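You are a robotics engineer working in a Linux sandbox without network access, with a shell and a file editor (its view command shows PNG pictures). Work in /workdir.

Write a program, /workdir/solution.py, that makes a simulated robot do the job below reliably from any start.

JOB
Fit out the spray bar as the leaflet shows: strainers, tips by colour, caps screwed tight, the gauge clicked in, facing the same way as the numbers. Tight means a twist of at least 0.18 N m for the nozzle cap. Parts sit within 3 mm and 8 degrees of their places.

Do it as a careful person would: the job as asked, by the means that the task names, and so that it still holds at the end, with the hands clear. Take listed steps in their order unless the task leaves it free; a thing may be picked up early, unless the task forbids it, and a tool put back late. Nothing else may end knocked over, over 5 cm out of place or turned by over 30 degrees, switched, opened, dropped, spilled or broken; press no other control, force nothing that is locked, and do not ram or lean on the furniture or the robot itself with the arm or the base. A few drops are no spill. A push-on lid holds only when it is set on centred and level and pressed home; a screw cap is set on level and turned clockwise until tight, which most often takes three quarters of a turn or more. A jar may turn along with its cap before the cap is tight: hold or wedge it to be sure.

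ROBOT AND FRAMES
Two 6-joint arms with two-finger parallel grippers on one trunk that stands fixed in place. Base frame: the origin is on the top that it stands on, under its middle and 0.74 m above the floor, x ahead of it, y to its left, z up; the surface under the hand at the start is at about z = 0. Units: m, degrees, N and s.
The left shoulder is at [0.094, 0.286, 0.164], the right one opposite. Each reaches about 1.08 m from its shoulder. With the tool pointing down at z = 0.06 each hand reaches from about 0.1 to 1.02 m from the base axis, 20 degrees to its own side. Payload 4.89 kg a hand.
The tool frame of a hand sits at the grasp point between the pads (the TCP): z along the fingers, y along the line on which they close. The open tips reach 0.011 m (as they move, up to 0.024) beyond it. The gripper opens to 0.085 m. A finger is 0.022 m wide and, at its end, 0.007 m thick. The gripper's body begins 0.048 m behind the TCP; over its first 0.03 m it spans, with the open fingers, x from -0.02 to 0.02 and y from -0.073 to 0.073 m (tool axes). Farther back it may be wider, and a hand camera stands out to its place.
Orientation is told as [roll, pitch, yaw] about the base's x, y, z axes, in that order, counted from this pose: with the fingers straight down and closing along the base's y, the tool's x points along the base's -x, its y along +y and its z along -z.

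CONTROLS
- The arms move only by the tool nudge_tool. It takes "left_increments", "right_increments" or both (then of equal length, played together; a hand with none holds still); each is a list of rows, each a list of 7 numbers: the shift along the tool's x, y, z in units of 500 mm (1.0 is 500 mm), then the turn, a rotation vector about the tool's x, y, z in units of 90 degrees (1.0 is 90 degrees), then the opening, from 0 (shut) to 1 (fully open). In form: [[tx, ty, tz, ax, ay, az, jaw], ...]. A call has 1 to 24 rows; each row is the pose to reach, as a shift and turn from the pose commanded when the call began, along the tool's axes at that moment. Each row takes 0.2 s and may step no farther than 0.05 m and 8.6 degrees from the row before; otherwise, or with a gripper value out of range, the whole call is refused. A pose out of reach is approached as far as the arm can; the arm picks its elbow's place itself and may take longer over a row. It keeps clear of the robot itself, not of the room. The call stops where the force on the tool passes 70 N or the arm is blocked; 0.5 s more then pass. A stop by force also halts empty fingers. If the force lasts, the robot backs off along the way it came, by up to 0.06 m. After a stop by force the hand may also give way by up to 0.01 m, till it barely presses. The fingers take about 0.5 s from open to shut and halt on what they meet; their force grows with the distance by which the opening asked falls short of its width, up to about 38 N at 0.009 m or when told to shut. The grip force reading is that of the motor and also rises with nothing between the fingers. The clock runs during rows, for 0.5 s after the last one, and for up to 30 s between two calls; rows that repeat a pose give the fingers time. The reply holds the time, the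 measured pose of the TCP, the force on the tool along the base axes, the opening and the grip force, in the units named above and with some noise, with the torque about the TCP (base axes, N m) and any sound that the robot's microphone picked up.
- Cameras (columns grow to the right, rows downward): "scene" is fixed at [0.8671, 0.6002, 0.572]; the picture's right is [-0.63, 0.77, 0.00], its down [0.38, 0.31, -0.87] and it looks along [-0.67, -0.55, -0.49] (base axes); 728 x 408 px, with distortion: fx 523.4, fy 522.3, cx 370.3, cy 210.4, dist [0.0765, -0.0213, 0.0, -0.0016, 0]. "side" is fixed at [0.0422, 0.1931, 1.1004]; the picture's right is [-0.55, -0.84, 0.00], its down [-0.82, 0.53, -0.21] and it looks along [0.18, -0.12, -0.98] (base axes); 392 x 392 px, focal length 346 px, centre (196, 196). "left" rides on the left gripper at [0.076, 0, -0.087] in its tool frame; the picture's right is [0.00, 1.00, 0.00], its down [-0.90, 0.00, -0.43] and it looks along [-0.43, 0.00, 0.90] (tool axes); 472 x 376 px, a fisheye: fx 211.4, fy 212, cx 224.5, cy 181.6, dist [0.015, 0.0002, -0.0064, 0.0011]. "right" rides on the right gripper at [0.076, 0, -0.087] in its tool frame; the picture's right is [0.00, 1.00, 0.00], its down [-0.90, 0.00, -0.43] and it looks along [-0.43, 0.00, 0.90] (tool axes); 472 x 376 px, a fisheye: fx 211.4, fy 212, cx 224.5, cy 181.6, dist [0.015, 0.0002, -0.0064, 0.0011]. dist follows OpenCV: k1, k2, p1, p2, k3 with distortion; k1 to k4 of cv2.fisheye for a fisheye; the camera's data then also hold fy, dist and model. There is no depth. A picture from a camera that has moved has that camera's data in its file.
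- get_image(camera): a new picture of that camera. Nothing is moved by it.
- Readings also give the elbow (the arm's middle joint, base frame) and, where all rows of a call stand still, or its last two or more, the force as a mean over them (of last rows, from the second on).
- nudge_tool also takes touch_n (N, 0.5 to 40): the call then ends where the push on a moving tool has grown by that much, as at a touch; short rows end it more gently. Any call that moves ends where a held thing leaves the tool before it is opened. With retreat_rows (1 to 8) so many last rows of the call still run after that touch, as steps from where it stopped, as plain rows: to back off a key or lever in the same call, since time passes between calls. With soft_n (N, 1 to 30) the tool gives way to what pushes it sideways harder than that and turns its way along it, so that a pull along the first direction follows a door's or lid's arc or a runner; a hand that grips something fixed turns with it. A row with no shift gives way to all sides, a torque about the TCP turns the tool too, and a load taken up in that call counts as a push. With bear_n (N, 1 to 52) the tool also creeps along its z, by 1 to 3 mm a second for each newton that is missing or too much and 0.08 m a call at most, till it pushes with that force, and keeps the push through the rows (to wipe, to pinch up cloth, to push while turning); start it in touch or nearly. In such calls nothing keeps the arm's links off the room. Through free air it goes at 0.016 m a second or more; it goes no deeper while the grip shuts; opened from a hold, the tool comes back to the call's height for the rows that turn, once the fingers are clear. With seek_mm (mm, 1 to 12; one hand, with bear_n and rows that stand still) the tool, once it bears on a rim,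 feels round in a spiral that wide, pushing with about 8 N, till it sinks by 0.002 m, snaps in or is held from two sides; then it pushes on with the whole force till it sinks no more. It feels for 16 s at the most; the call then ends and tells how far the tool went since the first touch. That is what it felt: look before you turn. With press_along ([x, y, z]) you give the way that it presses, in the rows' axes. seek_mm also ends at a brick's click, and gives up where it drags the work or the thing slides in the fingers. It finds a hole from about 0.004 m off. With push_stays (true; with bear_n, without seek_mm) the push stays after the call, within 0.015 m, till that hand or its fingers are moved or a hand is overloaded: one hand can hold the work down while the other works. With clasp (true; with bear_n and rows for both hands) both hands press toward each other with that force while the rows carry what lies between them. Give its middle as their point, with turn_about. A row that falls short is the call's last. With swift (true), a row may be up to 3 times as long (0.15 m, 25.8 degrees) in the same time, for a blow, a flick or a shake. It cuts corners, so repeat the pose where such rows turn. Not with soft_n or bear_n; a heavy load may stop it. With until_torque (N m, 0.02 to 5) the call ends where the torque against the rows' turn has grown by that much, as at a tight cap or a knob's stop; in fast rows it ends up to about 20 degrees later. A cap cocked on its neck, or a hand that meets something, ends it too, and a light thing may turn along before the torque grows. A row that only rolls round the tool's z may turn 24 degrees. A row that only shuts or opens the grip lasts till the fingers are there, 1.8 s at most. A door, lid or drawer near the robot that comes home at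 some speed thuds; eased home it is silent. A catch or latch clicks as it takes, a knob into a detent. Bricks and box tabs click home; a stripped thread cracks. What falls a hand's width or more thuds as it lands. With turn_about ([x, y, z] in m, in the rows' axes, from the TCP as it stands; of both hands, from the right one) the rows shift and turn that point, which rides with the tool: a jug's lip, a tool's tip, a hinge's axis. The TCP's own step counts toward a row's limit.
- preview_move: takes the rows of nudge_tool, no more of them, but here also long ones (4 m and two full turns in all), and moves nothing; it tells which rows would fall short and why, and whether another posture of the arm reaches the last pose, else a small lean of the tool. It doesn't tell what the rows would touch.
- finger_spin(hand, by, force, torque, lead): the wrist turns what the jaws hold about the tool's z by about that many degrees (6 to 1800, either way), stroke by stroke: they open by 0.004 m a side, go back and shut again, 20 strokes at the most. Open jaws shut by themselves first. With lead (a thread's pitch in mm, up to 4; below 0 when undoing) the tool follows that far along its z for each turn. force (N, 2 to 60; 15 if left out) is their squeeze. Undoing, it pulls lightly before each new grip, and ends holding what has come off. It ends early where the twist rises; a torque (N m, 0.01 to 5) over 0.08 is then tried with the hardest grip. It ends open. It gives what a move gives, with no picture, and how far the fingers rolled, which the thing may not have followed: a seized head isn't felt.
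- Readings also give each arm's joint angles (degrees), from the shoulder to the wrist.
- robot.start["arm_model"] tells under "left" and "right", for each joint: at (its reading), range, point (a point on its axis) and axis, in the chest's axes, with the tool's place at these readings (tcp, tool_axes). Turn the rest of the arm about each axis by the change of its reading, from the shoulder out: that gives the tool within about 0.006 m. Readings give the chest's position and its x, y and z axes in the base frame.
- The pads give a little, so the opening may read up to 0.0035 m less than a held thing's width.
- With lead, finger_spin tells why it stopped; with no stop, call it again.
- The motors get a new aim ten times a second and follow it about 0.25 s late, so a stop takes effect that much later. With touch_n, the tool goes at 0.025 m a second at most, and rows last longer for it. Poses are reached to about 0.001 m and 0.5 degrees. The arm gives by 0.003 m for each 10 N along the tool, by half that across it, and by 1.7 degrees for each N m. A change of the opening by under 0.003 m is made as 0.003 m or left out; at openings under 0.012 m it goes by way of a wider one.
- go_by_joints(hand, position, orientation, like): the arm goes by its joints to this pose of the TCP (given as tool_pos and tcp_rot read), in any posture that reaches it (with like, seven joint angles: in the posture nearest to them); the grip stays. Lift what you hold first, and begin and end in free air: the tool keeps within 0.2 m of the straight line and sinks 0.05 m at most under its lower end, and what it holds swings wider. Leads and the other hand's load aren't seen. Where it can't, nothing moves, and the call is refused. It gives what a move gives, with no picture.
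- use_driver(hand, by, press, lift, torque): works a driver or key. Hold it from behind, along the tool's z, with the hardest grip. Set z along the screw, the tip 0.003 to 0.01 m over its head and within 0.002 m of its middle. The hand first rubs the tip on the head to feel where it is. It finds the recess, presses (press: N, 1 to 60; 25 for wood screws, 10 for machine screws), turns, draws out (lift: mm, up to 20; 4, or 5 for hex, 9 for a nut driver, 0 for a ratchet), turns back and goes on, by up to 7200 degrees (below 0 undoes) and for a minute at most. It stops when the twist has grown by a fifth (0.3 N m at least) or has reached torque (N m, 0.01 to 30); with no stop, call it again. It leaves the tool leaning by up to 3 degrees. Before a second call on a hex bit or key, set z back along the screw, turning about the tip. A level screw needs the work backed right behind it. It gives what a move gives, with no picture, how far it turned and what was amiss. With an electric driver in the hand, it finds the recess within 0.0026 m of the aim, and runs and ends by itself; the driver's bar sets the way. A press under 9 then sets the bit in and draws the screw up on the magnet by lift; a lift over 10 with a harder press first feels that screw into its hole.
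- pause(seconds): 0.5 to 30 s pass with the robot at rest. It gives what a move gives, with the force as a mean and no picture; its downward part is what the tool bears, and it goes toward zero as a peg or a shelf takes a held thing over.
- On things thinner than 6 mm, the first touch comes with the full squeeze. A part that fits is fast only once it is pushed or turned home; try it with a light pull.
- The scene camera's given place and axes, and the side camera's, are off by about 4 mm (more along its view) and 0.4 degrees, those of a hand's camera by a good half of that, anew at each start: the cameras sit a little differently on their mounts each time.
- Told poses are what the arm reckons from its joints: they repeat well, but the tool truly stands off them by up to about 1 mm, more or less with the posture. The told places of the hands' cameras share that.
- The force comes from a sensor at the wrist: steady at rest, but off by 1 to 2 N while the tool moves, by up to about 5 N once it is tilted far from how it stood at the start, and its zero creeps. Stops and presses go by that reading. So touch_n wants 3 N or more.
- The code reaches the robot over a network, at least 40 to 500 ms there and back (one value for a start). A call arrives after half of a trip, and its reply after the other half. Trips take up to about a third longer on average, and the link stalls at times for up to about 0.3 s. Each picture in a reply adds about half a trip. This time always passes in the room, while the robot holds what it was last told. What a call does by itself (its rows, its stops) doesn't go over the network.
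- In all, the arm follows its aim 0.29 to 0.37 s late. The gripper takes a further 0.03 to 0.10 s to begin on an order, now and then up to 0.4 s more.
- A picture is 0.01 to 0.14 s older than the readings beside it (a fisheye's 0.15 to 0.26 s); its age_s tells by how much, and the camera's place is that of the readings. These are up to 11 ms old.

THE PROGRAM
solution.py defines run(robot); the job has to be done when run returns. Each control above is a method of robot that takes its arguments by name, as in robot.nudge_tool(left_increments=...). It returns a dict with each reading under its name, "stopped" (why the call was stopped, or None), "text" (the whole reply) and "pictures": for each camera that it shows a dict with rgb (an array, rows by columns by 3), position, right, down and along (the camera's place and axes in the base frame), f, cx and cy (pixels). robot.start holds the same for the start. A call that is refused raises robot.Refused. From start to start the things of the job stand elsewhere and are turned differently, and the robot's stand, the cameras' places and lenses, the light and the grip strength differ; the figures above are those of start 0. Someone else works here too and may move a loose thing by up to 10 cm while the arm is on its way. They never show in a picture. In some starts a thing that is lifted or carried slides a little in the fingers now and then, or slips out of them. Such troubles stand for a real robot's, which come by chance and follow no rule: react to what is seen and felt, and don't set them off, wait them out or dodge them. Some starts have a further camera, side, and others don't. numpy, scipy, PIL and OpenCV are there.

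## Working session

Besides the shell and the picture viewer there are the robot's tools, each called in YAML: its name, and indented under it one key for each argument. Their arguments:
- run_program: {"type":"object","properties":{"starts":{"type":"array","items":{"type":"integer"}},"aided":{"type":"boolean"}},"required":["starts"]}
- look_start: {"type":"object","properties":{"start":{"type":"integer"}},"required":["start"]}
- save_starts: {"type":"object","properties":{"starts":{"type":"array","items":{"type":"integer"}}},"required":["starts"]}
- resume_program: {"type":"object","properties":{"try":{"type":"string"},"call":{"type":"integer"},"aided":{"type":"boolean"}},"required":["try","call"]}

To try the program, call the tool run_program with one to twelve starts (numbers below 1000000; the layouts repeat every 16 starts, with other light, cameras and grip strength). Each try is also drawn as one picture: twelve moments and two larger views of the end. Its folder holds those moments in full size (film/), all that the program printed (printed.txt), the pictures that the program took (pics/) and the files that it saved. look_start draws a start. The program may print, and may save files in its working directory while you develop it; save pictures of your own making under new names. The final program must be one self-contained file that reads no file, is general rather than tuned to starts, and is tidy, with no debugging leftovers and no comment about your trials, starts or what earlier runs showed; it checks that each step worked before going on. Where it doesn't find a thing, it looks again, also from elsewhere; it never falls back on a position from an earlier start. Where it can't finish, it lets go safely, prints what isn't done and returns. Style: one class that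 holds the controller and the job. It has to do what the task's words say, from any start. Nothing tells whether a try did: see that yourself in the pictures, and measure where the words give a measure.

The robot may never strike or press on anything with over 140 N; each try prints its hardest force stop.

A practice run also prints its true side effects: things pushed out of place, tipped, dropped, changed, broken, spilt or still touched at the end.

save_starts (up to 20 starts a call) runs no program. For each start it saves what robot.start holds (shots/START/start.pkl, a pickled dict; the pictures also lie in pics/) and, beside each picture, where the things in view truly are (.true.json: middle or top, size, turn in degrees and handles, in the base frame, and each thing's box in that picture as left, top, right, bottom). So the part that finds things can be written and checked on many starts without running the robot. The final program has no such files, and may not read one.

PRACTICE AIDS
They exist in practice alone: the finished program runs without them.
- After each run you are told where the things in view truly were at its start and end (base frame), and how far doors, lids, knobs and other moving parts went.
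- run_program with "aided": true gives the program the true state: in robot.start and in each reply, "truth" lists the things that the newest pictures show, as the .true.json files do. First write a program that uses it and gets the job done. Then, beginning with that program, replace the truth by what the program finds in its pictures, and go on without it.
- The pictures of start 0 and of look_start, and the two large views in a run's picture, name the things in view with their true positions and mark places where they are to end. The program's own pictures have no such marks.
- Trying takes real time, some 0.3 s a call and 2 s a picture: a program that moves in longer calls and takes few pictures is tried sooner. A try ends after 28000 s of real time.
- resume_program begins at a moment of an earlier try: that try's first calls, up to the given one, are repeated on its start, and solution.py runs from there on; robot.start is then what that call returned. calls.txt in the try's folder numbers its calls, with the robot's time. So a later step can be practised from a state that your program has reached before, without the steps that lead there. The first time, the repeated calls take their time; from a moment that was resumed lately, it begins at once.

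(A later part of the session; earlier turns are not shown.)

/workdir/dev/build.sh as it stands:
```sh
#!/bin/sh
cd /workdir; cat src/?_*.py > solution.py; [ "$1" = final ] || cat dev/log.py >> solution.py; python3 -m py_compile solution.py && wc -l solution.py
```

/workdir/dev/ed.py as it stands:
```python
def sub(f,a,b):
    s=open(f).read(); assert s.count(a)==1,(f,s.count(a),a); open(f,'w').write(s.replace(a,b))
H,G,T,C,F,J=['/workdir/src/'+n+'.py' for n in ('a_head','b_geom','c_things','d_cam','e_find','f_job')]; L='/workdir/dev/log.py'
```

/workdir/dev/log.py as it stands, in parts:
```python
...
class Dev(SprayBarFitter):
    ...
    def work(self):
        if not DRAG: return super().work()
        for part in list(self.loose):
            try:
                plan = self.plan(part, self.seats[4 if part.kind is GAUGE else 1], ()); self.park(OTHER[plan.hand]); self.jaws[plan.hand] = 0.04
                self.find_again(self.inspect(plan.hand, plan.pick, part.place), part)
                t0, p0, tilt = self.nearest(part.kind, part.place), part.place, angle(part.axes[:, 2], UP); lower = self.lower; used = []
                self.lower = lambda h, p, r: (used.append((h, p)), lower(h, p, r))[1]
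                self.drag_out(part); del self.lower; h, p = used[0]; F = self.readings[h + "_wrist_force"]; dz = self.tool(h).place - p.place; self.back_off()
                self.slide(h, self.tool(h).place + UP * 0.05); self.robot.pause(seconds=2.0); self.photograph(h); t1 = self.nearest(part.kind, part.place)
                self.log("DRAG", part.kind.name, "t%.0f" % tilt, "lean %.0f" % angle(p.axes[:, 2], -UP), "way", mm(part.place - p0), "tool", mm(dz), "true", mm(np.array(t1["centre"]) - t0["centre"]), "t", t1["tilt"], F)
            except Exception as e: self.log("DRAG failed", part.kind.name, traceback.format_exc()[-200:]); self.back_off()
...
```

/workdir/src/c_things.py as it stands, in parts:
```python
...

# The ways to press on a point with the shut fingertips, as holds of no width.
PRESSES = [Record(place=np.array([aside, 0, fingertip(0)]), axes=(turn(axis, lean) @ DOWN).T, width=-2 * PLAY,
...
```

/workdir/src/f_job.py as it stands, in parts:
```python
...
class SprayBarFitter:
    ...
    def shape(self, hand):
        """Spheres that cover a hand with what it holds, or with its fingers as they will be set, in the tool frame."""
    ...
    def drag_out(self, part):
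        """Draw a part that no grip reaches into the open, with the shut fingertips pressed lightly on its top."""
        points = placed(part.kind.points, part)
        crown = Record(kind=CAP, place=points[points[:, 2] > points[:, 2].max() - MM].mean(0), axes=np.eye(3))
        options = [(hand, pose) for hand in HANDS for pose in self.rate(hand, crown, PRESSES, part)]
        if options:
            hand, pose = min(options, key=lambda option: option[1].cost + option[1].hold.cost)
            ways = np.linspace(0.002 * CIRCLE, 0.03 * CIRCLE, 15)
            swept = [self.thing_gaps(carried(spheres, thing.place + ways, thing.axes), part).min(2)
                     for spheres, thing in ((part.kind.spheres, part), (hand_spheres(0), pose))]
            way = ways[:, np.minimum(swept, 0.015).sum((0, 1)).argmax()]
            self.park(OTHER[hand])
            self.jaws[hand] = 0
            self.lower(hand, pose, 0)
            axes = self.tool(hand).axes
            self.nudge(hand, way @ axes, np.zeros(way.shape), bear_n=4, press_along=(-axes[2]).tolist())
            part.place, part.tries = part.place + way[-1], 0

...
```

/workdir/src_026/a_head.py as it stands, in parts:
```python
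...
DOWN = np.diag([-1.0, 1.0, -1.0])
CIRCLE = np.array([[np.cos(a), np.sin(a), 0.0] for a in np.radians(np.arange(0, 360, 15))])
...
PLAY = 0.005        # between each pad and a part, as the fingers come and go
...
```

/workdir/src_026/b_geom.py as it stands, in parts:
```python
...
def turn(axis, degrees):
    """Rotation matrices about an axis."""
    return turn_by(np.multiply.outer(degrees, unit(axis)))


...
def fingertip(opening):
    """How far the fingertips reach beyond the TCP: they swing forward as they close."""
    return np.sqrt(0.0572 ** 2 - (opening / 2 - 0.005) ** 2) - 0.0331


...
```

run_program:
  starts: [98,103,107,96]
  aided: true

```text
start 98: the program ran to its end; ended at 631 s after 219 calls; force stops 0; side effects: none; picture: runs/027_start98/film.png
truly, at the start (base frame, m): nozzle strainer middle [0.097, 0.239, 0.017], turned -56.0 degrees; spray tip middle [0.381, 0.15, 0.012], turned -75.0 degrees; nozzle strainer middle [0.123, 0.199, 0.017], turned -56.0 degrees; spray tip middle [0.227, 0.328, 0.012], turned -75.0 degrees; nozzle strainer middle [0.15, 0.159, 0.017], turned -56.0 degrees; spray tip middle [0.275, 0.095, 0.012], turned -76.0 degrees; nozzle strainer middle [0.2, 0.066, 0.008], turned -168.0 degrees; spray tip middle [0.356, 0.266, 0.012], turned 128.0 degrees; nozzle cap middle [0.363, -0.261, 0.01], turned -19.0 degrees; nozzle cap middle [0.171, -0.37, 0.018], turned 167.0 degrees; nozzle cap middle [0.239, -0.348, 0.018], turned -72.0 degrees; nozzle cap middle [0.478, -0.417, 0.01], turned 72.0 degrees; pressure gauge middle [0.434, -0.273, 0.011], turned 16.0 degrees; leaflet middle [0.596, -0.154, 0.133], turned -91.0 degrees; black tip block middle [0.295, 0.245, 0.006], turned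 -90.0 degrees; blue gauge block middle [0.375, -0.37, 0.011], turned -90.0 degrees
truly, at the end (base frame, m): nozzle strainer middle [0.093, 0.244, 0.017], turned -56.0 degrees; spray tip middle [0.4, 0.155, 0.009], turned -88.0 degrees; nozzle strainer middle [0.119, 0.203, 0.017], turned -58.0 degrees; spray tip middle [0.227, 0.328, 0.012], turned -75.0 degrees; nozzle strainer middle [0.148, 0.161, 0.018], turned -63.0 degrees; spray tip middle [0.297, 0.088, 0.009], turned -120.0 degrees; nozzle strainer middle [0.183, 0.071, 0.008], turned -150.0 degrees; spray tip middle [0.38, 0.27, 0.009], turned 87.0 degrees; nozzle cap middle [0.38, -0.262, 0.01], turned -19.0 degrees; nozzle cap middle [0.182, -0.37, 0.018], turned 167.0 degrees; nozzle cap middle [0.249, -0.348, 0.018], turned -72.0 degrees; nozzle cap middle [0.298, -0.555, 0.01], turned 66.0 degrees; pressure gauge middle [0.455, -0.254, 0.011], turned 16.0 degrees; blue gauge block middle [0.375, -0.37, 0.011], turned -90.0 degrees; white kitting board middle [0.206, -0.377, 0.006], turned -94.0 degrees; black tip block middle [0.298, 0.244, 0.006], turned -93.0 degrees
left 13 setbacks 0

start 103: the program ran to its end; ended at 559 s after 212 calls; force stops 0; side effects: none; picture: runs/027_start103/film.png
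truly, at the start (base frame, m): nozzle strainer middle [0.182, 0.319, 0.012], turned -113.0 degrees; spray tip middle [0.168, 0.044, 0.012], turned 176.0 degrees; nozzle strainer middle [0.14, 0.109, 0.012], turned 156.0 degrees; spray tip middle [0.243, 0.331, 0.012], turned 119.0 degrees; nozzle strainer middle [0.154, 0.198, 0.012], turned -85.0 degrees; spray tip middle [0.32, 0.106, 0.009], turned -91.0 degrees; nozzle strainer middle [0.129, 0.021, 0.012], turned -5.0 degrees; spray tip middle [0.417, 0.207, 0.009], turned 88.0 degrees; nozzle cap middle [0.075, -0.263, 0.01], turned -57.0 degrees; nozzle cap middle [0.273, -0.439, 0.018], turned -75.0 degrees; nozzle cap middle [0.336, -0.413, 0.018], turned -65.0 degrees; nozzle cap middle [0.362, -0.548, 0.01], turned 155.0 degrees; pressure gauge middle [0.539, -0.324, 0.011], turned -90.0 degrees; leaflet middle [0.582, -0.063, 0.133], turned -83.0 degrees; blue gauge block middle [0.425, -0.42, 0.011], turned -90.0 degrees; black tip block middle [0.359, 0.201, 0.006], turned -84.0 degrees
truly, at the end (base frame, m): nozzle strainer middle [0.182, 0.319, 0.012], turned -113.0 degrees; spray tip middle [0.192, 0.044, 0.009], turned 1.0 degrees; nozzle strainer middle [0.17, 0.109, 0.012], turned 156.0 degrees; spray tip middle [0.243, 0.331, 0.012], turned 119.0 degrees; nozzle strainer middle [0.169, 0.194, 0.008], turned -83.0 degrees; spray tip middle [0.306, 0.084, 0.009], turned 23.0 degrees; nozzle strainer middle [0.159, 0.021, 0.012], turned -6.0 degrees; spray tip middle [0.432, 0.209, 0.012], turned 61.0 degrees; nozzle cap middle [0.095, -0.264, 0.01], turned -57.0 degrees; nozzle cap middle [0.28, -0.438, 0.018], turned -81.0 degrees; nozzle cap middle [0.356, -0.414, 0.018], turned -67.0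 degrees; nozzle cap middle [0.367, -0.551, 0.01], turned 157.0 degrees; pressure gauge middle [0.536, -0.352, 0.011], turned -91.0 degrees; blue gauge block middle [0.425, -0.42, 0.011], turned -90.0 degrees; white kitting board middle [0.304, -0.407, 0.006], turned -86.0 degrees
left 13 setbacks 0

start 107: the program ran to its end; ended at 550 s after 204 calls; force stops 0; side effects: none; picture: runs/027_start107/film.png
truly, at the start (base frame, m): nozzle strainer middle [0.405, 0.411, 0.012], turned -143.0 degrees; spray tip middle [0.41, 0.232, 0.009], turned 91.0 degrees; nozzle strainer middle [0.167, 0.153, 0.017], turned -97.0 degrees; spray tip middle [0.442, 0.333, 0.012], turned 145.0 degrees; nozzle strainer middle [0.215, 0.111, 0.008], turned 100.0 degrees; spray tip middle [0.371, 0.111, 0.012], turned 136.0 degrees; nozzle strainer middle [0.252, 0.17, 0.012], turned -61.0 degrees; spray tip middle [0.492, 0.267, 0.012], turned -34.0 degrees; nozzle cap middle [0.22, -0.332, 0.018], turned 8.0 degrees; nozzle cap middle [0.332, -0.501, 0.01], turned -129.0 degrees; nozzle cap middle [0.403, -0.268, 0.01], turned 50.0 degrees; nozzle cap middle [0.269, -0.384, 0.018], turned -71.0 degrees; pressure gauge middle [0.548, -0.31, 0.011], turned -39.0 degrees; leaflet middle [0.532, -0.006, 0.133], turned -88.0 degrees; blue gauge block middle [0.425, -0.37, 0.011], turned -90.0 degrees; black tip block middle [0.36, 0.267, 0.006], turned -93.0 degrees
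truly, at the end (base frame, m): 
left 13 setbacks 0

start 96: the program ran to its end; ended at 629 s after 221 calls; force stops 0; side effects: none; picture: runs/027_start96/film.png
truly, at the start (base frame, m): nozzle strainer middle [0.185, 0.381, 0.012], turned -31.0 degrees; spray tip middle [0.345, 0.271, 0.018], turned -90.0 degrees; nozzle strainer middle [0.396, 0.356, 0.012], turned 11.0 degrees; spray tip middle [0.321, 0.422, 0.009], turned 70.0 degrees; nozzle strainer middle [0.156, 0.131, 0.012], turned 176.0 degrees; spray tip middle [0.42, 0.239, 0.012], turned 71.0 degrees; nozzle strainer middle [0.182, 0.234, 0.012], turned 30.0 degrees; spray tip middle [0.495, 0.237, 0.012], turned 176.0 degrees; nozzle cap middle [0.182, -0.168, 0.01], turned 21.0 degrees; nozzle cap middle [0.199, -0.384, 0.018], turned -96.0 degrees; nozzle cap middle [0.277, -0.344, 0.018], turned -85.0 degrees; nozzle cap middle [0.259, -0.403, 0.018], turned -74.0 degrees; pressure gauge middle [0.449, -0.082, 0.011], turned 140.0 degrees; leaflet middle [0.641, 0.008, 0.133], turned -89.0 degrees; black tip block middle [0.345, 0.295, 0.006], turned -90.0 degrees; white strainer block middle [0.255, 0.295, 0.007], turned -90.0 degrees
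truly, at the end (base frame, m): nozzle strainer middle [0.185, 0.381, 0.012], turned -31.0 degrees; spray tip middle [0.35, 0.272, 0.018], turned -92.0 degrees; nozzle strainer middle [0.426, 0.356, 0.012], turned 11.0 degrees; spray tip middle [0.33, 0.427, 0.009], turned 26.0 degrees; nozzle strainer middle [0.154, 0.133, 0.012], turned 178.0 degrees; spray tip middle [0.532, 0.184, 0.011], turned 76.0 degrees; nozzle strainer middle [0.197, 0.234, 0.009], turned 73.0 degrees; spray tip middle [0.517, 0.248, 0.009], turned 35.0 degrees; nozzle cap middle [0.209, -0.165, 0.01], turned 21.0 degrees; nozzle cap middle [0.218, -0.36, 0.018], turned -96.0 degrees; nozzle cap middle [0.505, 0.482, 0.01], turned 64.0 degrees; nozzle cap middle [0.262, -0.407, 0.018], turned -71.0 degrees; pressure gauge middle [0.479, -0.081, 0.011], turned 140.0 degrees; blue gauge block middle [0.425, -0.32, 0.011], turned -90.0 degrees; black tip block middle [0.349, 0.295, 0.006], turned -89.0 degrees; white kitting board middle [0.243, -0.363, 0.006], turned -107.0 degrees
left 13 setbacks 0
```

```bash
cd /workdir && for f in runs/027_start*/log.txt; do echo == $f; grep "DRAG" $f | cut -c11-170; done; grep -h "locate cap" runs/027_start96/log.txt | cut -c1-150; tail -3 runs/027_start107/log.txt | cut -c1-200
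```

```text
== runs/027_start103/log.txt
DRAG gauge t90 lean 0 way (0.0 -30.0 0.0) tool (0.8 -28.9 0.3) true (-3.0 -28.0 0.0) t 90 [0.5, 2.9, 4.0]
DRAG cap t0 lean 10 way (30.0 0.0 0.0) tool (29.0 -0.2 1.4) true (20.0 -1.0 0.0) t 0 [-1.0, -0.5, 4.2]
DRAG cap t0 lean 20 way (30.0 0.0 0.0) tool (30.7 -0.6 -0.0) true (4.0 2.0 0.0) t 0 [1.8, -1.1, 1.2]
DRAG cap t0 lean 20 way (30.0 0.0 0.0) tool (29.8 -0.0 -2.5) true (5.0 -3.0 0.0) t 0 [-0.5, 0.7, 2.9]
DRAG cap t0 lean 40 way (30.0 0.0 0.0) tool (29.9 0.7 6.6) true (20.0 -1.0 0.0) t 0 [-2.2, 1.2, 4.8]
 DRAG green tip t108 lean 0 way (0.0 30.0 0.0) tool (-0.5 29.9 -7.3) true (-14.0 -22.0 0.0) t 109 [0.4, 0.8, 0.0]
 DRAG yellow tip t0 lean 40 way (30.0 0.0 0.0) tool (30.0 0.3 -15.0) true (0.0 0.0 0.0) t 0 [-1.5, 1.0, 0.2]
 DRAG red tip t0 lean 0 way (30.0 0.0 0.0) tool (29.7 -0.2 -3.7) true (24.0 0.0 -3.0) t 109 [-1.2, 0.1, 3.6]
 DRAG red tip t108 lean 0 way (30.0 0.0 0.0) tool (29.6 1.0 4.4) true (15.0 2.0 3.0) t 180 [0.3, 0.9, 4.4]
 DRAG strainer t0 lean 30 way (30.0 0.0 0.0) tool (29.8 0.2 -0.7) true (15.0 -4.0 -4.0) t 80 [0.7, -1.3, 2.4]
 DRAG strainer t0 lean 0 way (30.0 0.0 0.0) tool (29.5 0.0 0.2) true (30.0 0.0 0.0) t 0 [-1.4, 0.8, 5.2]
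 DRAG strainer t0 lean 40 way (30.0 0.0 0.0) tool (30.9 -0.1 0.2) true (0.0 0.0 0.0) t 0 [0.5, -0.6, 0.9]
 DRAG strainer t0 lean 0 way (30.0 0.0 0.0) tool (29.7 0.5 0.4) true (30.0 0.0 0.0) t 0 [-1.9, 0.3, 5.6]
== runs/027_start107/log.txt
DRAG gauge t90 lean 0 way (30.0 0.0 0.0) tool (29.4 -0.1 0.0) true (32.0 -6.0 0.0) t 90 [-1.2, -0.8, 3.7]
DRAG cap t0 lean 40 way (-7.8 -29.0 0.0) tool (-7.4 -28.8 7.2) true (-4.0 -9.0 0.0) t 0 [0.6, 0.5, 3.8]
DRAG cap t0 lean 10 way (30.0 0.0 0.0) tool (29.7 0.2 1.2) true (3.0 1.0 0.0) t 0 [-0.4, -0.9, 0.8]
DRAG cap t0 lean 0 way (30.0 0.0 0.0) tool (30.0 0.0 -0.1) true (17.0 -1.0 0.0) t 0 [-1.9, 0.0, 3.5]
DRAG cap t0 lean 20 way (30.0 0.0 0.0) tool (30.7 0.5 -2.1) true (4.0 -1.0 0.0) t 0 [0.3, -0.2, 1.1]
 DRAG green tip t0 lean 0 way (30.0 0.0 0.0) tool (29.7 0.5 -3.6) true (21.0 2.0 -3.0) t 108 [-0.3, -0.8, 0.4]
 DRAG yellow tip t0 lean 10 way (30.0 0.0 0.0) tool (30.0 -0.1 -4.6) true (0.0 0.0 0.0) t 0 [-0.6, -0.9, 1.2]
 DRAG red tip t0 lean 0 way (0.0 30.0 0.0) tool (0.5 30.0 -3.5) true (10.0 23.0 -3.0) t 109 [0.1, -1.3, 0.7]
 DRAG red tip t108 lean 0 way (7.8 29.0 0.0) tool (8.3 28.3 -6.7) true (9.0 -21.0 0.0) t 109 [0.2, -0.3, -0.1]
 DRAG strainer t0 lean 20 way (30.0 0.0 0.0) tool (30.1 -0.2 -7.1) true (2.0 3.0 1.0) t 20 [-0.1, 0.3, -0.1]
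 DRAG strainer t0 lean 20 way (30.0 0.0 0.0) tool (31.0 0.5 -1.8) true (-1.0 0.0 0.0) t 0 [-0.4, -1.0, 1.8]
 DRAG strainer t0 lean 10 way (30.0 0.0 0.0) tool (29.3 0.0 -4.8) true (-3.0 19.0 -3.0) t 79 [0.1, -0.2, 0.6]
 DRAG failed strainer                                                                                                                                          ~
== runs/027_start96/log.txt
DRAG gauge t90 lean 0 way (30.0 0.0 0.0) tool (29.3 -0.3 -0.0) true (30.0 1.0 0.0) t 90 [-2.9, -0.9, 5.3]
DRAG cap t0 lean 40 way (15.0 26.0 0.0) tool (15.7 25.4 6.7) true (14.0 23.0 0.0) t 0 [1.0, -2.3, 3.5]
DRAG cap t0 lean 20 way (30.0 0.0 0.0) tool (29.4 0.4 2.8) true (27.0 3.0 0.0) t 0 [-2.1, 0.0, 3.4]
DRAG cap t0 lean 10 way (30.0 0.0 0.0) tool (30.7 -0.1 1.3) true (-14.0 -59.0 0.0) t 0 [0.4, -0.9, 3.8]
DRAG cap t0 lean 10 way (30.0 0.0 0.0) tool (30.1 -0.0 0.8) true (-1.0 -5.0 0.0) t 0 [-0.2, 0.5, 3.5]
 DRAG green tip t0 lean 0 way (30.0 0.0 0.0) tool (30.3 0.4 -23.4) true (75.0 -2.0 0.0) t 0 [-0.7, -0.5, 0.3]
 DRAG yellow tip t108 lean 10 way (30.0 0.0 0.0) tool (29.8 0.5 -6.3) true (9.0 5.0 0.0) t 108 [-0.3, -1.0, 0.7]
 DRAG red tip t0 lean 0 way (30.0 0.0 0.0) tool (30.4 0.4 -2.4) true (5.0 1.0 0.0) t 0 [-0.9, 0.3, 0.2]
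 DRAG red tip t0 lean 0 way (21.2 21.2 0.0) tool (21.0 21.3 -3.7) true (22.0 11.0 -3.0) t 109 [-0.8, -1.0, 1.2]
 DRAG strainer t0 lean 10 way (30.0 0.0 0.0) tool (29.2 0.0 0.0) true (30.0 0.0 0.0) t 0 [-1.9, -0.8, 5.3]
 DRAG strainer t0 lean 40 way (30.0 0.0 0.0) tool (29.8 -0.3 -5.0) true (0.0 0.0 0.0) t 0 [1.3, -0.1, 0.1]
 DRAG strainer t0 lean 10 way (30.0 0.0 0.0) tool (29.8 0.2 -9.3) true (-2.0 2.0 0.0) t 0 [0.2, 0.0, 0.8]
 DRAG strainer t0 lean 30 way (30.0 0.0 0.0) tool (30.1 -0.3 -1.9) true (15.0 0.0 -3.0) t 79 [0.8, -0.6, 0.2]
== runs/027_start98/log.txt
DRAG gauge t90 lean 0 way (21.2 21.2 0.0) tool (21.4 20.8 -0.9) true (21.0 19.0 0.0) t 90 [-0.9, -1.7, 3.4]
DRAG cap t0 lean 30 way (30.0 0.0 0.0) tool (30.1 0.5 -1.1) true (10.0 0.0 0.0) t 0 [0.8, -0.5, 1.0]
DRAG cap t0 lean 40 way (30.0 0.0 0.0) tool (30.8 -0.3 2.7) true (11.0 0.0 0.0) t 0 [-0.2, 0.7, 0.3]
DRAG cap t0 lean 0 way (30.0 0.0 0.0) tool (29.2 0.0 -1.5) true (17.0 -1.0 0.0) t 0 [-1.7, -1.3, 6.0]
DRAG cap t0 lean 10 way (-26.0 15.0 0.0) tool (-25.7 14.9 0.4) true (-11.0 5.0 92.0) t 0 [0.5, -1.0, 3.2]
 DRAG green tip t0 lean 30 way (29.0 -7.8 0.0) tool (29.0 -8.1 -7.4) true (22.0 -7.0 -3.0) t 108 [-0.7, 0.1, 0.5]
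 DRAG yellow tip t0 lean 40 way (30.0 0.0 0.0) tool (29.4 0.5 -16.5) true (0.0 0.0 0.0) t 0 [-2.5, 2.3, 4.2]
 DRAG red tip t0 lean 0 way (30.0 0.0 0.0) tool (30.0 0.1 -4.1) true (24.0 4.0 -3.0) t 109 [0.2, -0.4, 1.0]
 DRAG red tip t0 lean 0 way (30.0 0.0 0.0) tool (30.7 -0.3 -4.6) true (19.0 5.0 -3.0) t 108 [-0.5, -0.5, 2.3]
 DRAG strainer t0 lean 20 way (30.0 0.0 0.0) tool (29.7 -0.2 -7.1) true (-2.0 1.0 1.0) t 39 [-1.0, 0.0, 0.4]
 DRAG strainer t0 lean 40 way (29.0 7.8 0.0) tool (29.8 7.1 4.5) true (0.0 1.0 0.0) t 0 [-1.1, 0.5, 2.0]
 DRAG strainer t0 lean 30 way (30.0 0.0 0.0) tool (30.5 -0.1 1.1) true (0.0 1.0 0.0) t 0 [-0.6, 0.9, 1.8]
 DRAG strainer t80 lean 0 way (-30.0 0.0 0.0) tool (-29.4 0.2 -0.0) true (-17.0 5.0 0.0) t 80 [1.6, -1.4, 2.8]
   98 c30   locate cap (199.4 -385.1 17.7) t0 h0 m0.99 TRUE-est (-0.4 1.1 0.3) t0 y-96
  152 c47   locate cap (182.5 -167.6 9.7) t0 h0 m0.99 TRUE-est (-0.5 -0.4 0.3) t0 y21
  200 c64   locate cap (277.1 -344.1 17.8) t0 h0 m0.99 TRUE-est (-0.1 1.1 0.2) t0 y-85
  249 c81   locate cap (263.1 -402.6 17.6) t0 h0 m0.99 TRUE-est (-0.1 0.6 0.4) t0 y-75

  549 c203 LEAFLET [([0.532, -0.006, 0.133], -88.0)] GAUGE []
  549 c203 END real 702 left 13
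```

```bash
cd /workdir && grep -B5 "DRAG yellow\|DRAG strainer t0 lean 40" runs/027_start98/log.txt runs/027_start103/log.txt runs/027_start107/log.txt -h | cut -c11-170; grep -A6 "DRAG failed" runs/027_start107/log.txt | cut -c1-200; grep -h "lowered" runs/027*/log.txt | awk '{print $5}' | tr '\n' ' '
```

```text
   plan left c3.5(1.8 0.6 1.1) lean-30 w13 tilt 30>30 
   inspect p23-24 [[-20, -120, -59], [-21, 60, -58]] base 52
   locate yellow tip (227.8 328.7 11.9) t0 h0 m0.97 TRUE-est (-0.8 -0.7 0.1) t0 y-75
     > stopped in row 11 (right hand): TOUCH on  F [-0.6, 0.6, 0.8] op 0.0
   lowered short 1.5 F [-0.6, 0.6, 0.8]
 DRAG yellow tip t0 lean 40 way (30.0 0.0 0.0) tool (29.4 0.5 -16.5) true (0.0 0.0 0.0) t 0 [-2.5, 2.3, 4.2]

   plan left c2.3(1.7 0.6 0.0) lean30 w21 tilt 30>30 
   inspect p35-36 [[-10, 80, -59], [-10, -100, -59]] base 51
   locate strainer (92.8 241.3 16.9) t0 h0 m0.98 TRUE-est (0.2 0.7 0.1) t0 y-58
     > stopped in row 5 (left hand): TOUCH on t  F [-0.5, 0.9, 3.0] op 0.0
   lowered short 6.8 F [-0.5, 0.9, 3.0]
 DRAG strainer t0 lean 40 way (29.0 7.8 0.0) tool (29.8 7.1 4.5) true (0.0 1.0 0.0) t 0 [-1.1, 0.5, 2.0]

   plan left c3.2(1.5 0.6 1.1) lean30 w13 tilt 30>30 
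   inspect p23-24 [[-10, 80, -59], [-10, -100, -58]] base 52
   locate yellow tip (242.3 329.9 11.9) t0 h0 m0.96 TRUE-est (0.7 1.1 0.1) t0 y119
     > stopped in row 10 (right hand): TOUCH on  F [-1.3, 0.9, 0.7] op 0.0
   lowered short 3.3 F [-1.3, 0.9, 0.7]
 DRAG yellow tip t0 lean 40 way (30.0 0.0 0.0) tool (30.0 0.3 -15.0) true (0.0 0.0 0.0) t 0 [-1.5, 1.0, 0.2]

   plan left c3.0(2.0 1.0 0.0) lean40 w21 tilt 40>40 
   inspect p38-39 [[-8, 81, -58], [-9, -100, -57]] base 52
   locate strainer (181.7 318.9 11.9) t0 h0 m0.97 TRUE-est (0.3 0.1 0.1) t0 y-113
     > stopped in row 6 (left hand): TOUCH on t  F [0.0, -1.6, 2.3] op 0.0
   lowered short 6.9 F [0.0, -1.6, 2.3]
 DRAG strainer t0 lean 40 way (30.0 0.0 0.0) tool (30.9 -0.1 0.2) true (0.0 0.0 0.0) t 0 [0.5, -0.6, 0.9]

   plan left c0.1(0.1 0.1 0.0) lean10 w13 tilt 10>10 
   inspect p23-24 [[-14, -60, -60], [-13, 120, -60]] base 52
   locate yellow tip (442.0 332.9 12.1) t0 h0 m0.96 TRUE-est (0.0 0.1 -0.1) t0 y145
     > stopped in row 10 (left hand): TOUCH on   F [0.3, -1.2, 2.5] op 0.0
   lowered short 0.6 F [0.3, -1.2, 2.5]
 DRAG yellow tip t0 lean 10 way (30.0 0.0 0.0) tool (30.0 -0.1 -4.6) true (0.0 0.0 0.0) t 0 [-0.6, -0.9, 1.2]
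  540 c202 DRAG failed strainer                                                                                                                                          ~~^^^^^^^^^^
TypeError: 'NoneType' object is not subscriptable

  549 c203 LEAFLET [([0.532, -0.006, 0.133], -88.0)] GAUGE []
  549 c203 END real 702 left 13
0.3 1.2 3.0 3.5 6.8 -0.2 3.3 0.2 -0.4 5.2 0.0 6.9 0.2 0.1 6.8 1.8 -0.2 3.4 -0.2 0.6 -0.1 -0.7 3.6 3.5 1.4 -0.4 -0.2 6.6 3.0 1.4 1.7 -2.2 -1.7 -1.1 -0.4 0.1 6.8 0.9 5.3 -0.8 4.2 6.9 -1.1 1.8 1.4 1.5 0.2 0.2 3.1 6.8 5.3 -0.0 
```

```bash
cd /workdir && export OMP_NUM_THREADS=1; python3 - <<'E'
exec(open('dev/ed.py').read())
s=open(T).read(); s=s[:s.index('# The ways to press')]+'''# The ways to press on a point with the shut fingertips, as holds that leave no play.
PRESSES = [Record(place=np.array([0, 0, fingertip(0)]), axes=(turn(X, lean) @ DOWN).T, width=-2 * PLAY)
           for lean in range(-40, 41, 10)]
'''
open(T,'w').write(s)
sub(J,'key=lambda option: option[1].cost + option[1].hold.cost)','key=lambda option: option[1].cost)')
sub(J,'ways = np.linspace(0.002 * CIRCLE, 0.03 * CIRCLE, 15)','ways = np.maximum(np.arange(-3, 19), 0)[:, None, None] * CIRCLE * 0.0017')
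sub(L,'''                self.drag_out(part); del''','''                k = RNG.choice([1, 2, 3]); globals()["PRESSES"] = [P0[4 - k], P0[4 + k]]; gaps0 = self.thing_gaps
                def fake(sp, but=None):
                    if sp.ndim == 4 and sp.shape[:2] == (22, 24):
                        z = sys._getframe(2).f_locals.get("pose") or sys._getframe(1).f_locals["pose"]; return -(sp[..., :2] - sp[:1, ..., :2]) @ z.axes[:2, 2]
                    return gaps0(sp, but)
                self.thing_gaps = fake
                try: self.drag_out(part)
                finally: del self.thing_gaps
                del''')
sub(L,'''        for part in list(self.loose):
''','''        P0 = PRESSES
        for part in [p for p in self.loose if p.place[2] < 0.0145]:
''')
E
dev/build.sh; python3 --version; (timeout 500 python3 dev/t61.py 0 100 > /tmp/n0.txt 2>&1 &); timeout 500 python3 dev/t61.py 2 100 > /tmp/n2.txt 2>&1; sleep 20; cat /tmp/n0.txt /tmp/n2.txt | cut -d' ' -f1 | sort | uniq -c; cat /tmp/n0.txt /tmp/n2.txt | grep -v "^grip\|^tight" | cut -c1-130
```

```text
1690 solution.py
Python 3.13.15
     11 drag
    173 grip
      7 stuck
      9 tight
stuck strainer 180 [-17. 323.] [] [0. 0.] NONE
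drag strainer 80 [30. 93.] [('left', np.float64(1.2), array([-0.5 ,  0.  , -0.87]), np.float64(0.9))] [31.  0.] r c3.2(2.2,0.6,0.3
drag gauge 90 [ 41. 127.] [('left', np.float64(0.7), array([-0.34,  0.  , -0.94]), np.float64(0.9))] [31.  0.] r c6.4(1.8,3.0,1.6)
stuck strainer 180 [-16. 324.] [] [0. 0.] NONE
drag gauge 90 [ 37. 173.] [('left', np.float64(0.5), array([-0.34,  0.  , -0.94]), np.float64(0.9))] [ 22. -22.] r c5.1(1.4,2.5,1.
stuck red tip 108 [  2. 323.] [] [0. 0.] NONE
drag gauge 90 [41. 81.] [('left', np.float64(0.0), array([ 0.,  0., -1.]), np.float64(0.0))] [27. 15.] l c4.1(2.0,1.0,1.1) lean-40
stuck red tip 41 [ 11. 315.] [] [0. 0.] NONE
drag strainer 0 [ 23. 320.] [('left', np.float64(11.7), array([-0.56,  0.32, -0.77]), np.float64(0.7))] [30. -8.] l c0.1(0.1,0.1,0
stuck red tip 41 [-17. 325.] [] [0. 0.] NONE
drag gauge 90 [ 45. 300.] [('right', np.float64(2.0), array([-0.35, -0.35, -0.87]), np.float64(0.6))] [31.  0.] r c7.7(3.4,2.7,1.6
drag red tip 108 [-32.  -3.] [('right', np.float64(7.7), array([ 0.45, -0.45, -0.77]), np.float64(0.5))] [-27. -15.] r c14.3(3.7,0
drag gauge 90 [-40. 107.] [('left', np.float64(0.5), array([ 0.34, -0.  , -0.94]), np.float64(0.9))] [-31.   0.] r c6.5(3.4,2.5,0.
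stuck red tip 108 [  1. 317.] [] [0. 0.] NONE
stuck red tip 108 [  2. 320.] [] [0. 0.] NONE
drag strainer 80 [-26. 287.] [('right', np.float64(1.2), array([ 0.48,  0.13, -0.87]), np.float64(0.8))] [-31.   0.] l c8.1(1.6,0.
drag gauge 90 [-34. 305.] [('left', np.float64(2.2), array([ 0.35,  0.35, -0.87]), np.float64(0.6))] [-31.   0.] l c7.0(0.9,0.1,1.
drag red tip 108 [-32.  -6.] [('right', np.float64(7.8), array([ 0.45, -0.45, -0.77]), np.float64(0.5))] [-30.  -8.] r c13.3(7.4,0
```

run_program:
  starts: [103,106,109]
  aided: true

```text
start 103: the program ran to its end; ended at 399 s after 163 calls; force stops 0; side effects: none; picture: runs/028_start103/film.png
truly, at the start (base frame, m): nozzle strainer middle [0.182, 0.319, 0.012], turned -113.0 degrees; spray tip middle [0.168, 0.044, 0.012], turned 176.0 degrees; nozzle strainer middle [0.14, 0.109, 0.012], turned 156.0 degrees; spray tip middle [0.243, 0.331, 0.012], turned 119.0 degrees; nozzle strainer middle [0.154, 0.198, 0.012], turned -85.0 degrees; spray tip middle [0.32, 0.106, 0.009], turned -91.0 degrees; nozzle strainer middle [0.129, 0.021, 0.012], turned -5.0 degrees; spray tip middle [0.417, 0.207, 0.009], turned 88.0 degrees; nozzle cap middle [0.075, -0.263, 0.01], turned -57.0 degrees; nozzle cap middle [0.273, -0.439, 0.018], turned -75.0 degrees; nozzle cap middle [0.336, -0.413, 0.018], turned -65.0 degrees; nozzle cap middle [0.362, -0.548, 0.01], turned 155.0 degrees; pressure gauge middle [0.539, -0.324, 0.011], turned -90.0 degrees; leaflet middle [0.582, -0.063, 0.133], turned -83.0 degrees; blue gauge block middle [0.425, -0.42, 0.011], turned -90.0 degrees; black tip block middle [0.359, 0.201, 0.006], turned -84.0 degrees
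truly, at the end (base frame, m): nozzle strainer middle [0.182, 0.319, 0.012], turned -113.0 degrees; spray tip middle [0.169, 0.035, 0.011], turned 180.0 degrees; nozzle strainer middle [0.141, 0.109, 0.009], turned -174.0 degrees; spray tip middle [0.25, 0.327, 0.011], turned 112.0 degrees; nozzle strainer middle [0.155, 0.197, 0.009], turned -129.0 degrees; spray tip middle [0.319, 0.106, 0.009], turned -91.0 degrees; nozzle strainer middle [0.131, 0.03, 0.009], turned -26.0 degrees; spray tip middle [0.446, 0.24, 0.009], turned -41.0 degrees; nozzle cap middle [0.077, -0.256, 0.01], turned -58.0 degrees; nozzle cap middle [0.273, -0.439, 0.018], turned -75.0 degrees; nozzle cap middle [0.336, -0.413, 0.018], turned -65.0 degrees; nozzle cap middle [0.369, -0.546, 0.01], turned 134.0 degrees; pressure gauge middle [0.514, -0.299, 0.011], turned -90.0 degrees; blue gauge block middle [0.425, -0.42, 0.011], turned -90.0 degrees; white kitting board middle [0.301, -0.406, 0.006], turned -86.0 degrees
left 13 setbacks 0

start 106: the program ran to its end; ended at 408 s after 155 calls; force stops 0; side effects: none; picture: runs/028_start106/film.png
truly, at the start (base frame, m): nozzle strainer middle [0.237, 0.4, 0.012], turned 81.0 degrees; spray tip middle [0.44, 0.253, 0.012], turned -30.0 degrees; nozzle strainer middle [0.259, 0.306, 0.012], turned -111.0 degrees; spray tip middle [0.294, 0.397, 0.012], turned 79.0 degrees; nozzle strainer middle [0.144, 0.204, 0.017], turned -83.0 degrees; spray tip middle [0.392, 0.133, 0.012], turned 82.0 degrees; nozzle strainer middle [0.239, 0.163, 0.012], turned -84.0 degrees; spray tip middle [0.41, 0.315, 0.012], turned -130.0 degrees; nozzle cap middle [0.102, -0.195, 0.01], turned -18.0 degrees; nozzle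 cap middle [0.166, -0.344, 0.01], turned -54.0 degrees; nozzle cap middle [0.328, -0.262, 0.01], turned 85.0 degrees; nozzle cap middle [0.334, -0.381, 0.018], turned -58.0 degrees; pressure gauge middle [0.406, -0.193, 0.011], turned 42.0 degrees; leaflet middle [0.612, 0.039, 0.133], turned -92.0 degrees; blue gauge block middle [0.425, -0.32, 0.011], turned -90.0 degrees
truly, at the end (base frame, m): nozzle strainer middle [0.246, 0.397, 0.009], turned 75.0 degrees; spray tip middle [0.447, 0.248, 0.011], turned -24.0 degrees; nozzle strainer middle [0.264, 0.304, 0.009], turned -123.0 degrees; spray tip middle [0.298, 0.389, 0.011], turned 73.0 degrees; nozzle strainer middle [0.144, 0.204, 0.017], turned -83.0 degrees; spray tip middle [0.398, 0.128, 0.011], turned 77.0 degrees; nozzle strainer middle [0.236, 0.164, 0.009], turned -35.0 degrees; spray tip middle [0.421, 0.309, 0.009], turned -115.0 degrees; nozzle cap middle [0.102, -0.195, 0.01], turned -18.0 degrees; nozzle cap middle [0.166, -0.344, 0.01], turned -54.0 degrees; nozzle cap middle [0.336, -0.25, 0.01], turned 85.0 degrees; nozzle cap middle [0.334, -0.381, 0.018], turned -58.0 degrees; pressure gauge middle [0.417, -0.23, 0.011], turned 43.0 degrees; blue gauge block middle [0.425, -0.32, 0.011], turned -90.0 degrees; white kitting board middle [0.303, -0.349, 0.006], turned -91.0 degrees; black tip block middle [0.349, 0.289, 0.006], turned -90.0 degrees
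left 13 setbacks 0

start 109: the program ran to its end; ended at 495 s after 184 calls; force stops 0; side effects: none; picture: runs/028_start109/film.png
truly, at the start (base frame, m): nozzle strainer middle [0.195, 0.328, 0.012], turned 172.0 degrees; spray tip middle [0.338, 0.161, 0.012], turned 15.0 degrees; nozzle strainer middle [0.288, 0.328, 0.012], turned 111.0 degrees; spray tip middle [0.425, 0.361, 0.012], turned 31.0 degrees; nozzle strainer middle [0.074, 0.115, 0.012], turned -156.0 degrees; spray tip middle [0.382, 0.054, 0.012], turned -75.0 degrees; nozzle strainer middle [0.381, 0.118, 0.012], turned -20.0 degrees; spray tip middle [0.306, 0.276, 0.012], turned -79.0 degrees; nozzle cap middle [0.146, -0.156, 0.01], turned -86.0 degrees; nozzle cap middle [0.215, -0.386, 0.018], turned -78.0 degrees; nozzle cap middle [0.413, -0.229, 0.01], turned 109.0 degrees; nozzle cap middle [0.277, -0.384, 0.018], turned -56.0 degrees; pressure gauge middle [0.576, -0.239, 0.011], turned -23.0 degrees; leaflet middle [0.537, 0.07, 0.133], turned -82.0 degrees; blue gauge block middle [0.425, -0.32, 0.011], turned -90.0 degrees; black tip block middle [0.345, 0.295, 0.006], turned -90.0 degrees
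truly, at the end (base frame, m): nozzle strainer middle [0.195, 0.328, 0.012], turned 172.0 degrees; spray tip middle [0.338, 0.169, 0.011], turned 12.0 degrees; nozzle strainer middle [0.295, 0.327, 0.009], turned 85.0 degrees; spray tip middle [0.425, 0.361, 0.012], turned 31.0 degrees; nozzle strainer middle [0.078, 0.112, 0.009], turned -164.0 degrees; spray tip middle [0.383, 0.031, 0.009], turned 60.0 degrees; nozzle strainer middle [0.381, 0.118, 0.009], turned -28.0 degrees; spray tip middle [0.294, 0.29, 0.011], turned -81.0 degrees; nozzle cap middle [0.149, -0.151, 0.01], turned -89.0 degrees; nozzle cap middle [0.215, -0.386, 0.018], turned -78.0 degrees; nozzle cap middle [0.408, -0.205, 0.01], turned 109.0 degrees; nozzle cap middle [0.277, -0.384, 0.018], turned -56.0 degrees; pressure gauge middle [0.598, -0.262, 0.011], turned -23.0 degrees; blue gauge block middle [0.425, -0.32, 0.011], turned -90.0 degrees; black tip block middle [0.35, 0.304, 0.006], turned -89.0 degrees; white kitting board middle [0.246, -0.354, 0.006], turned -89.0 degrees
left 13 setbacks 0
```

```bash
cd /workdir; ls; ls src dev; cat dev/build.sh; wc -l src/*; head -30 dev/log.py
```

```text
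__pycache__
bench
benchg
data
dev
log.txt
pics
runs
shots
solution.py
src
src_013
src_014
src_015
src_020
src_022
src_023
src_026
start0
v
dev:
ba0.py
ba1.py
ba2.py
base.py
bench.py
bl.sh
build.sh
cam.py
dry.py
ed.py
exp1.py
exp2.py
exp3.py
exp4.py
exp_head.py
fcal.py
fit0.py
g.py
kin.py
lay.py
load.py
log.py
log_023.py
mont.py
offl.py
old_c_cam.py
rep.py
selfc.py
selfc2.py
show.sh
sim.py
t1.py
t10.py
t11.py
t12.py
t13.py
t14.py
t15.py
t16.py
t17.py
t18.py
t19.py
t2.py
t20.py
t21.py
t22.py
t23.py
t24.py
t25.py
t26.py
t27.py
t28.py
t29.py
t3.py
t30.py
t31.py
t32.py
t33.py
t34.py
t35.py
t36.py
t37.py
t38.py
t39.py
t4.py
t40.py
t41.py
t42.py
t43.py
t44.py
t45.py
t46.py
t47.py
t48.py
t49.py
t5.py
t50.py
t51.py
t52.py
t53.py
t54.py
t55.py
t56.py
t57.py
t58.py
t59.py
t6.py
t60.py
t61.py
t7.py
t8.py
t9.py
truth.py
x_push.py

src:
a_head.py
b_geom.py
c_things.py
d_cam.py
e_find.py
f_job.py
#!/bin/sh
cd /workdir; cat src/?_*.py > solution.py; [ "$1" = final ] || cat dev/log.py >> solution.py; python3 -m py_compile solution.py && wc -l solution.py
   44 src/a_head.py
  194 src/b_geom.py
  128 src/c_things.py
  208 src/d_cam.py
  210 src/e_find.py
  737 src/f_job.py
 1521 total


# ======== development logging (not part of the final program)
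import pickle, time, traceback, sys
LOG = open("log.txt", "w")
STEPS = []; MISCHIEF = 0; SLIP = 0; DRAG = 1; FAULT = 0; FLIP = 0; RNG = np.random.default_rng()
def direction(tilt, heading):
    """Unit vector that leans from the vertical by tilt, toward heading."""
    t, h = np.radians(tilt), np.radians(heading)
    return np.array([np.sin(t) * np.cos(h), np.sin(t) * np.sin(h), np.cos(t)])


def swing(a, b):
    """The least rotation that takes direction a to direction b."""
    axis = np.cross(a, b)
    return turn(axis if norm(axis) > 1e-9 else frame(a)[:, 0], angle(a, b))


def mm(v): return "(" + " ".join("%.1f" % x for x in np.asarray(v) * 1e3) + ")"
class Dev(SprayBarFitter):
    def __init__(self, robot):
        self.n = 0; self.truth = []; self.t0 = time.time(); self.calls = 0; self.brief = []
        outer = self
        class Spy:
            start = robot.start; Refused = robot.Refused
            def __getattr__(s, name):
                def f(**k):
                    r = getattr(robot, name)(**k); outer.calls += 1
                    if name == "get_image":
                        t = r.get("truth"); outer.truth = (t if isinstance(t, list) else t["things"]) if t else []
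```

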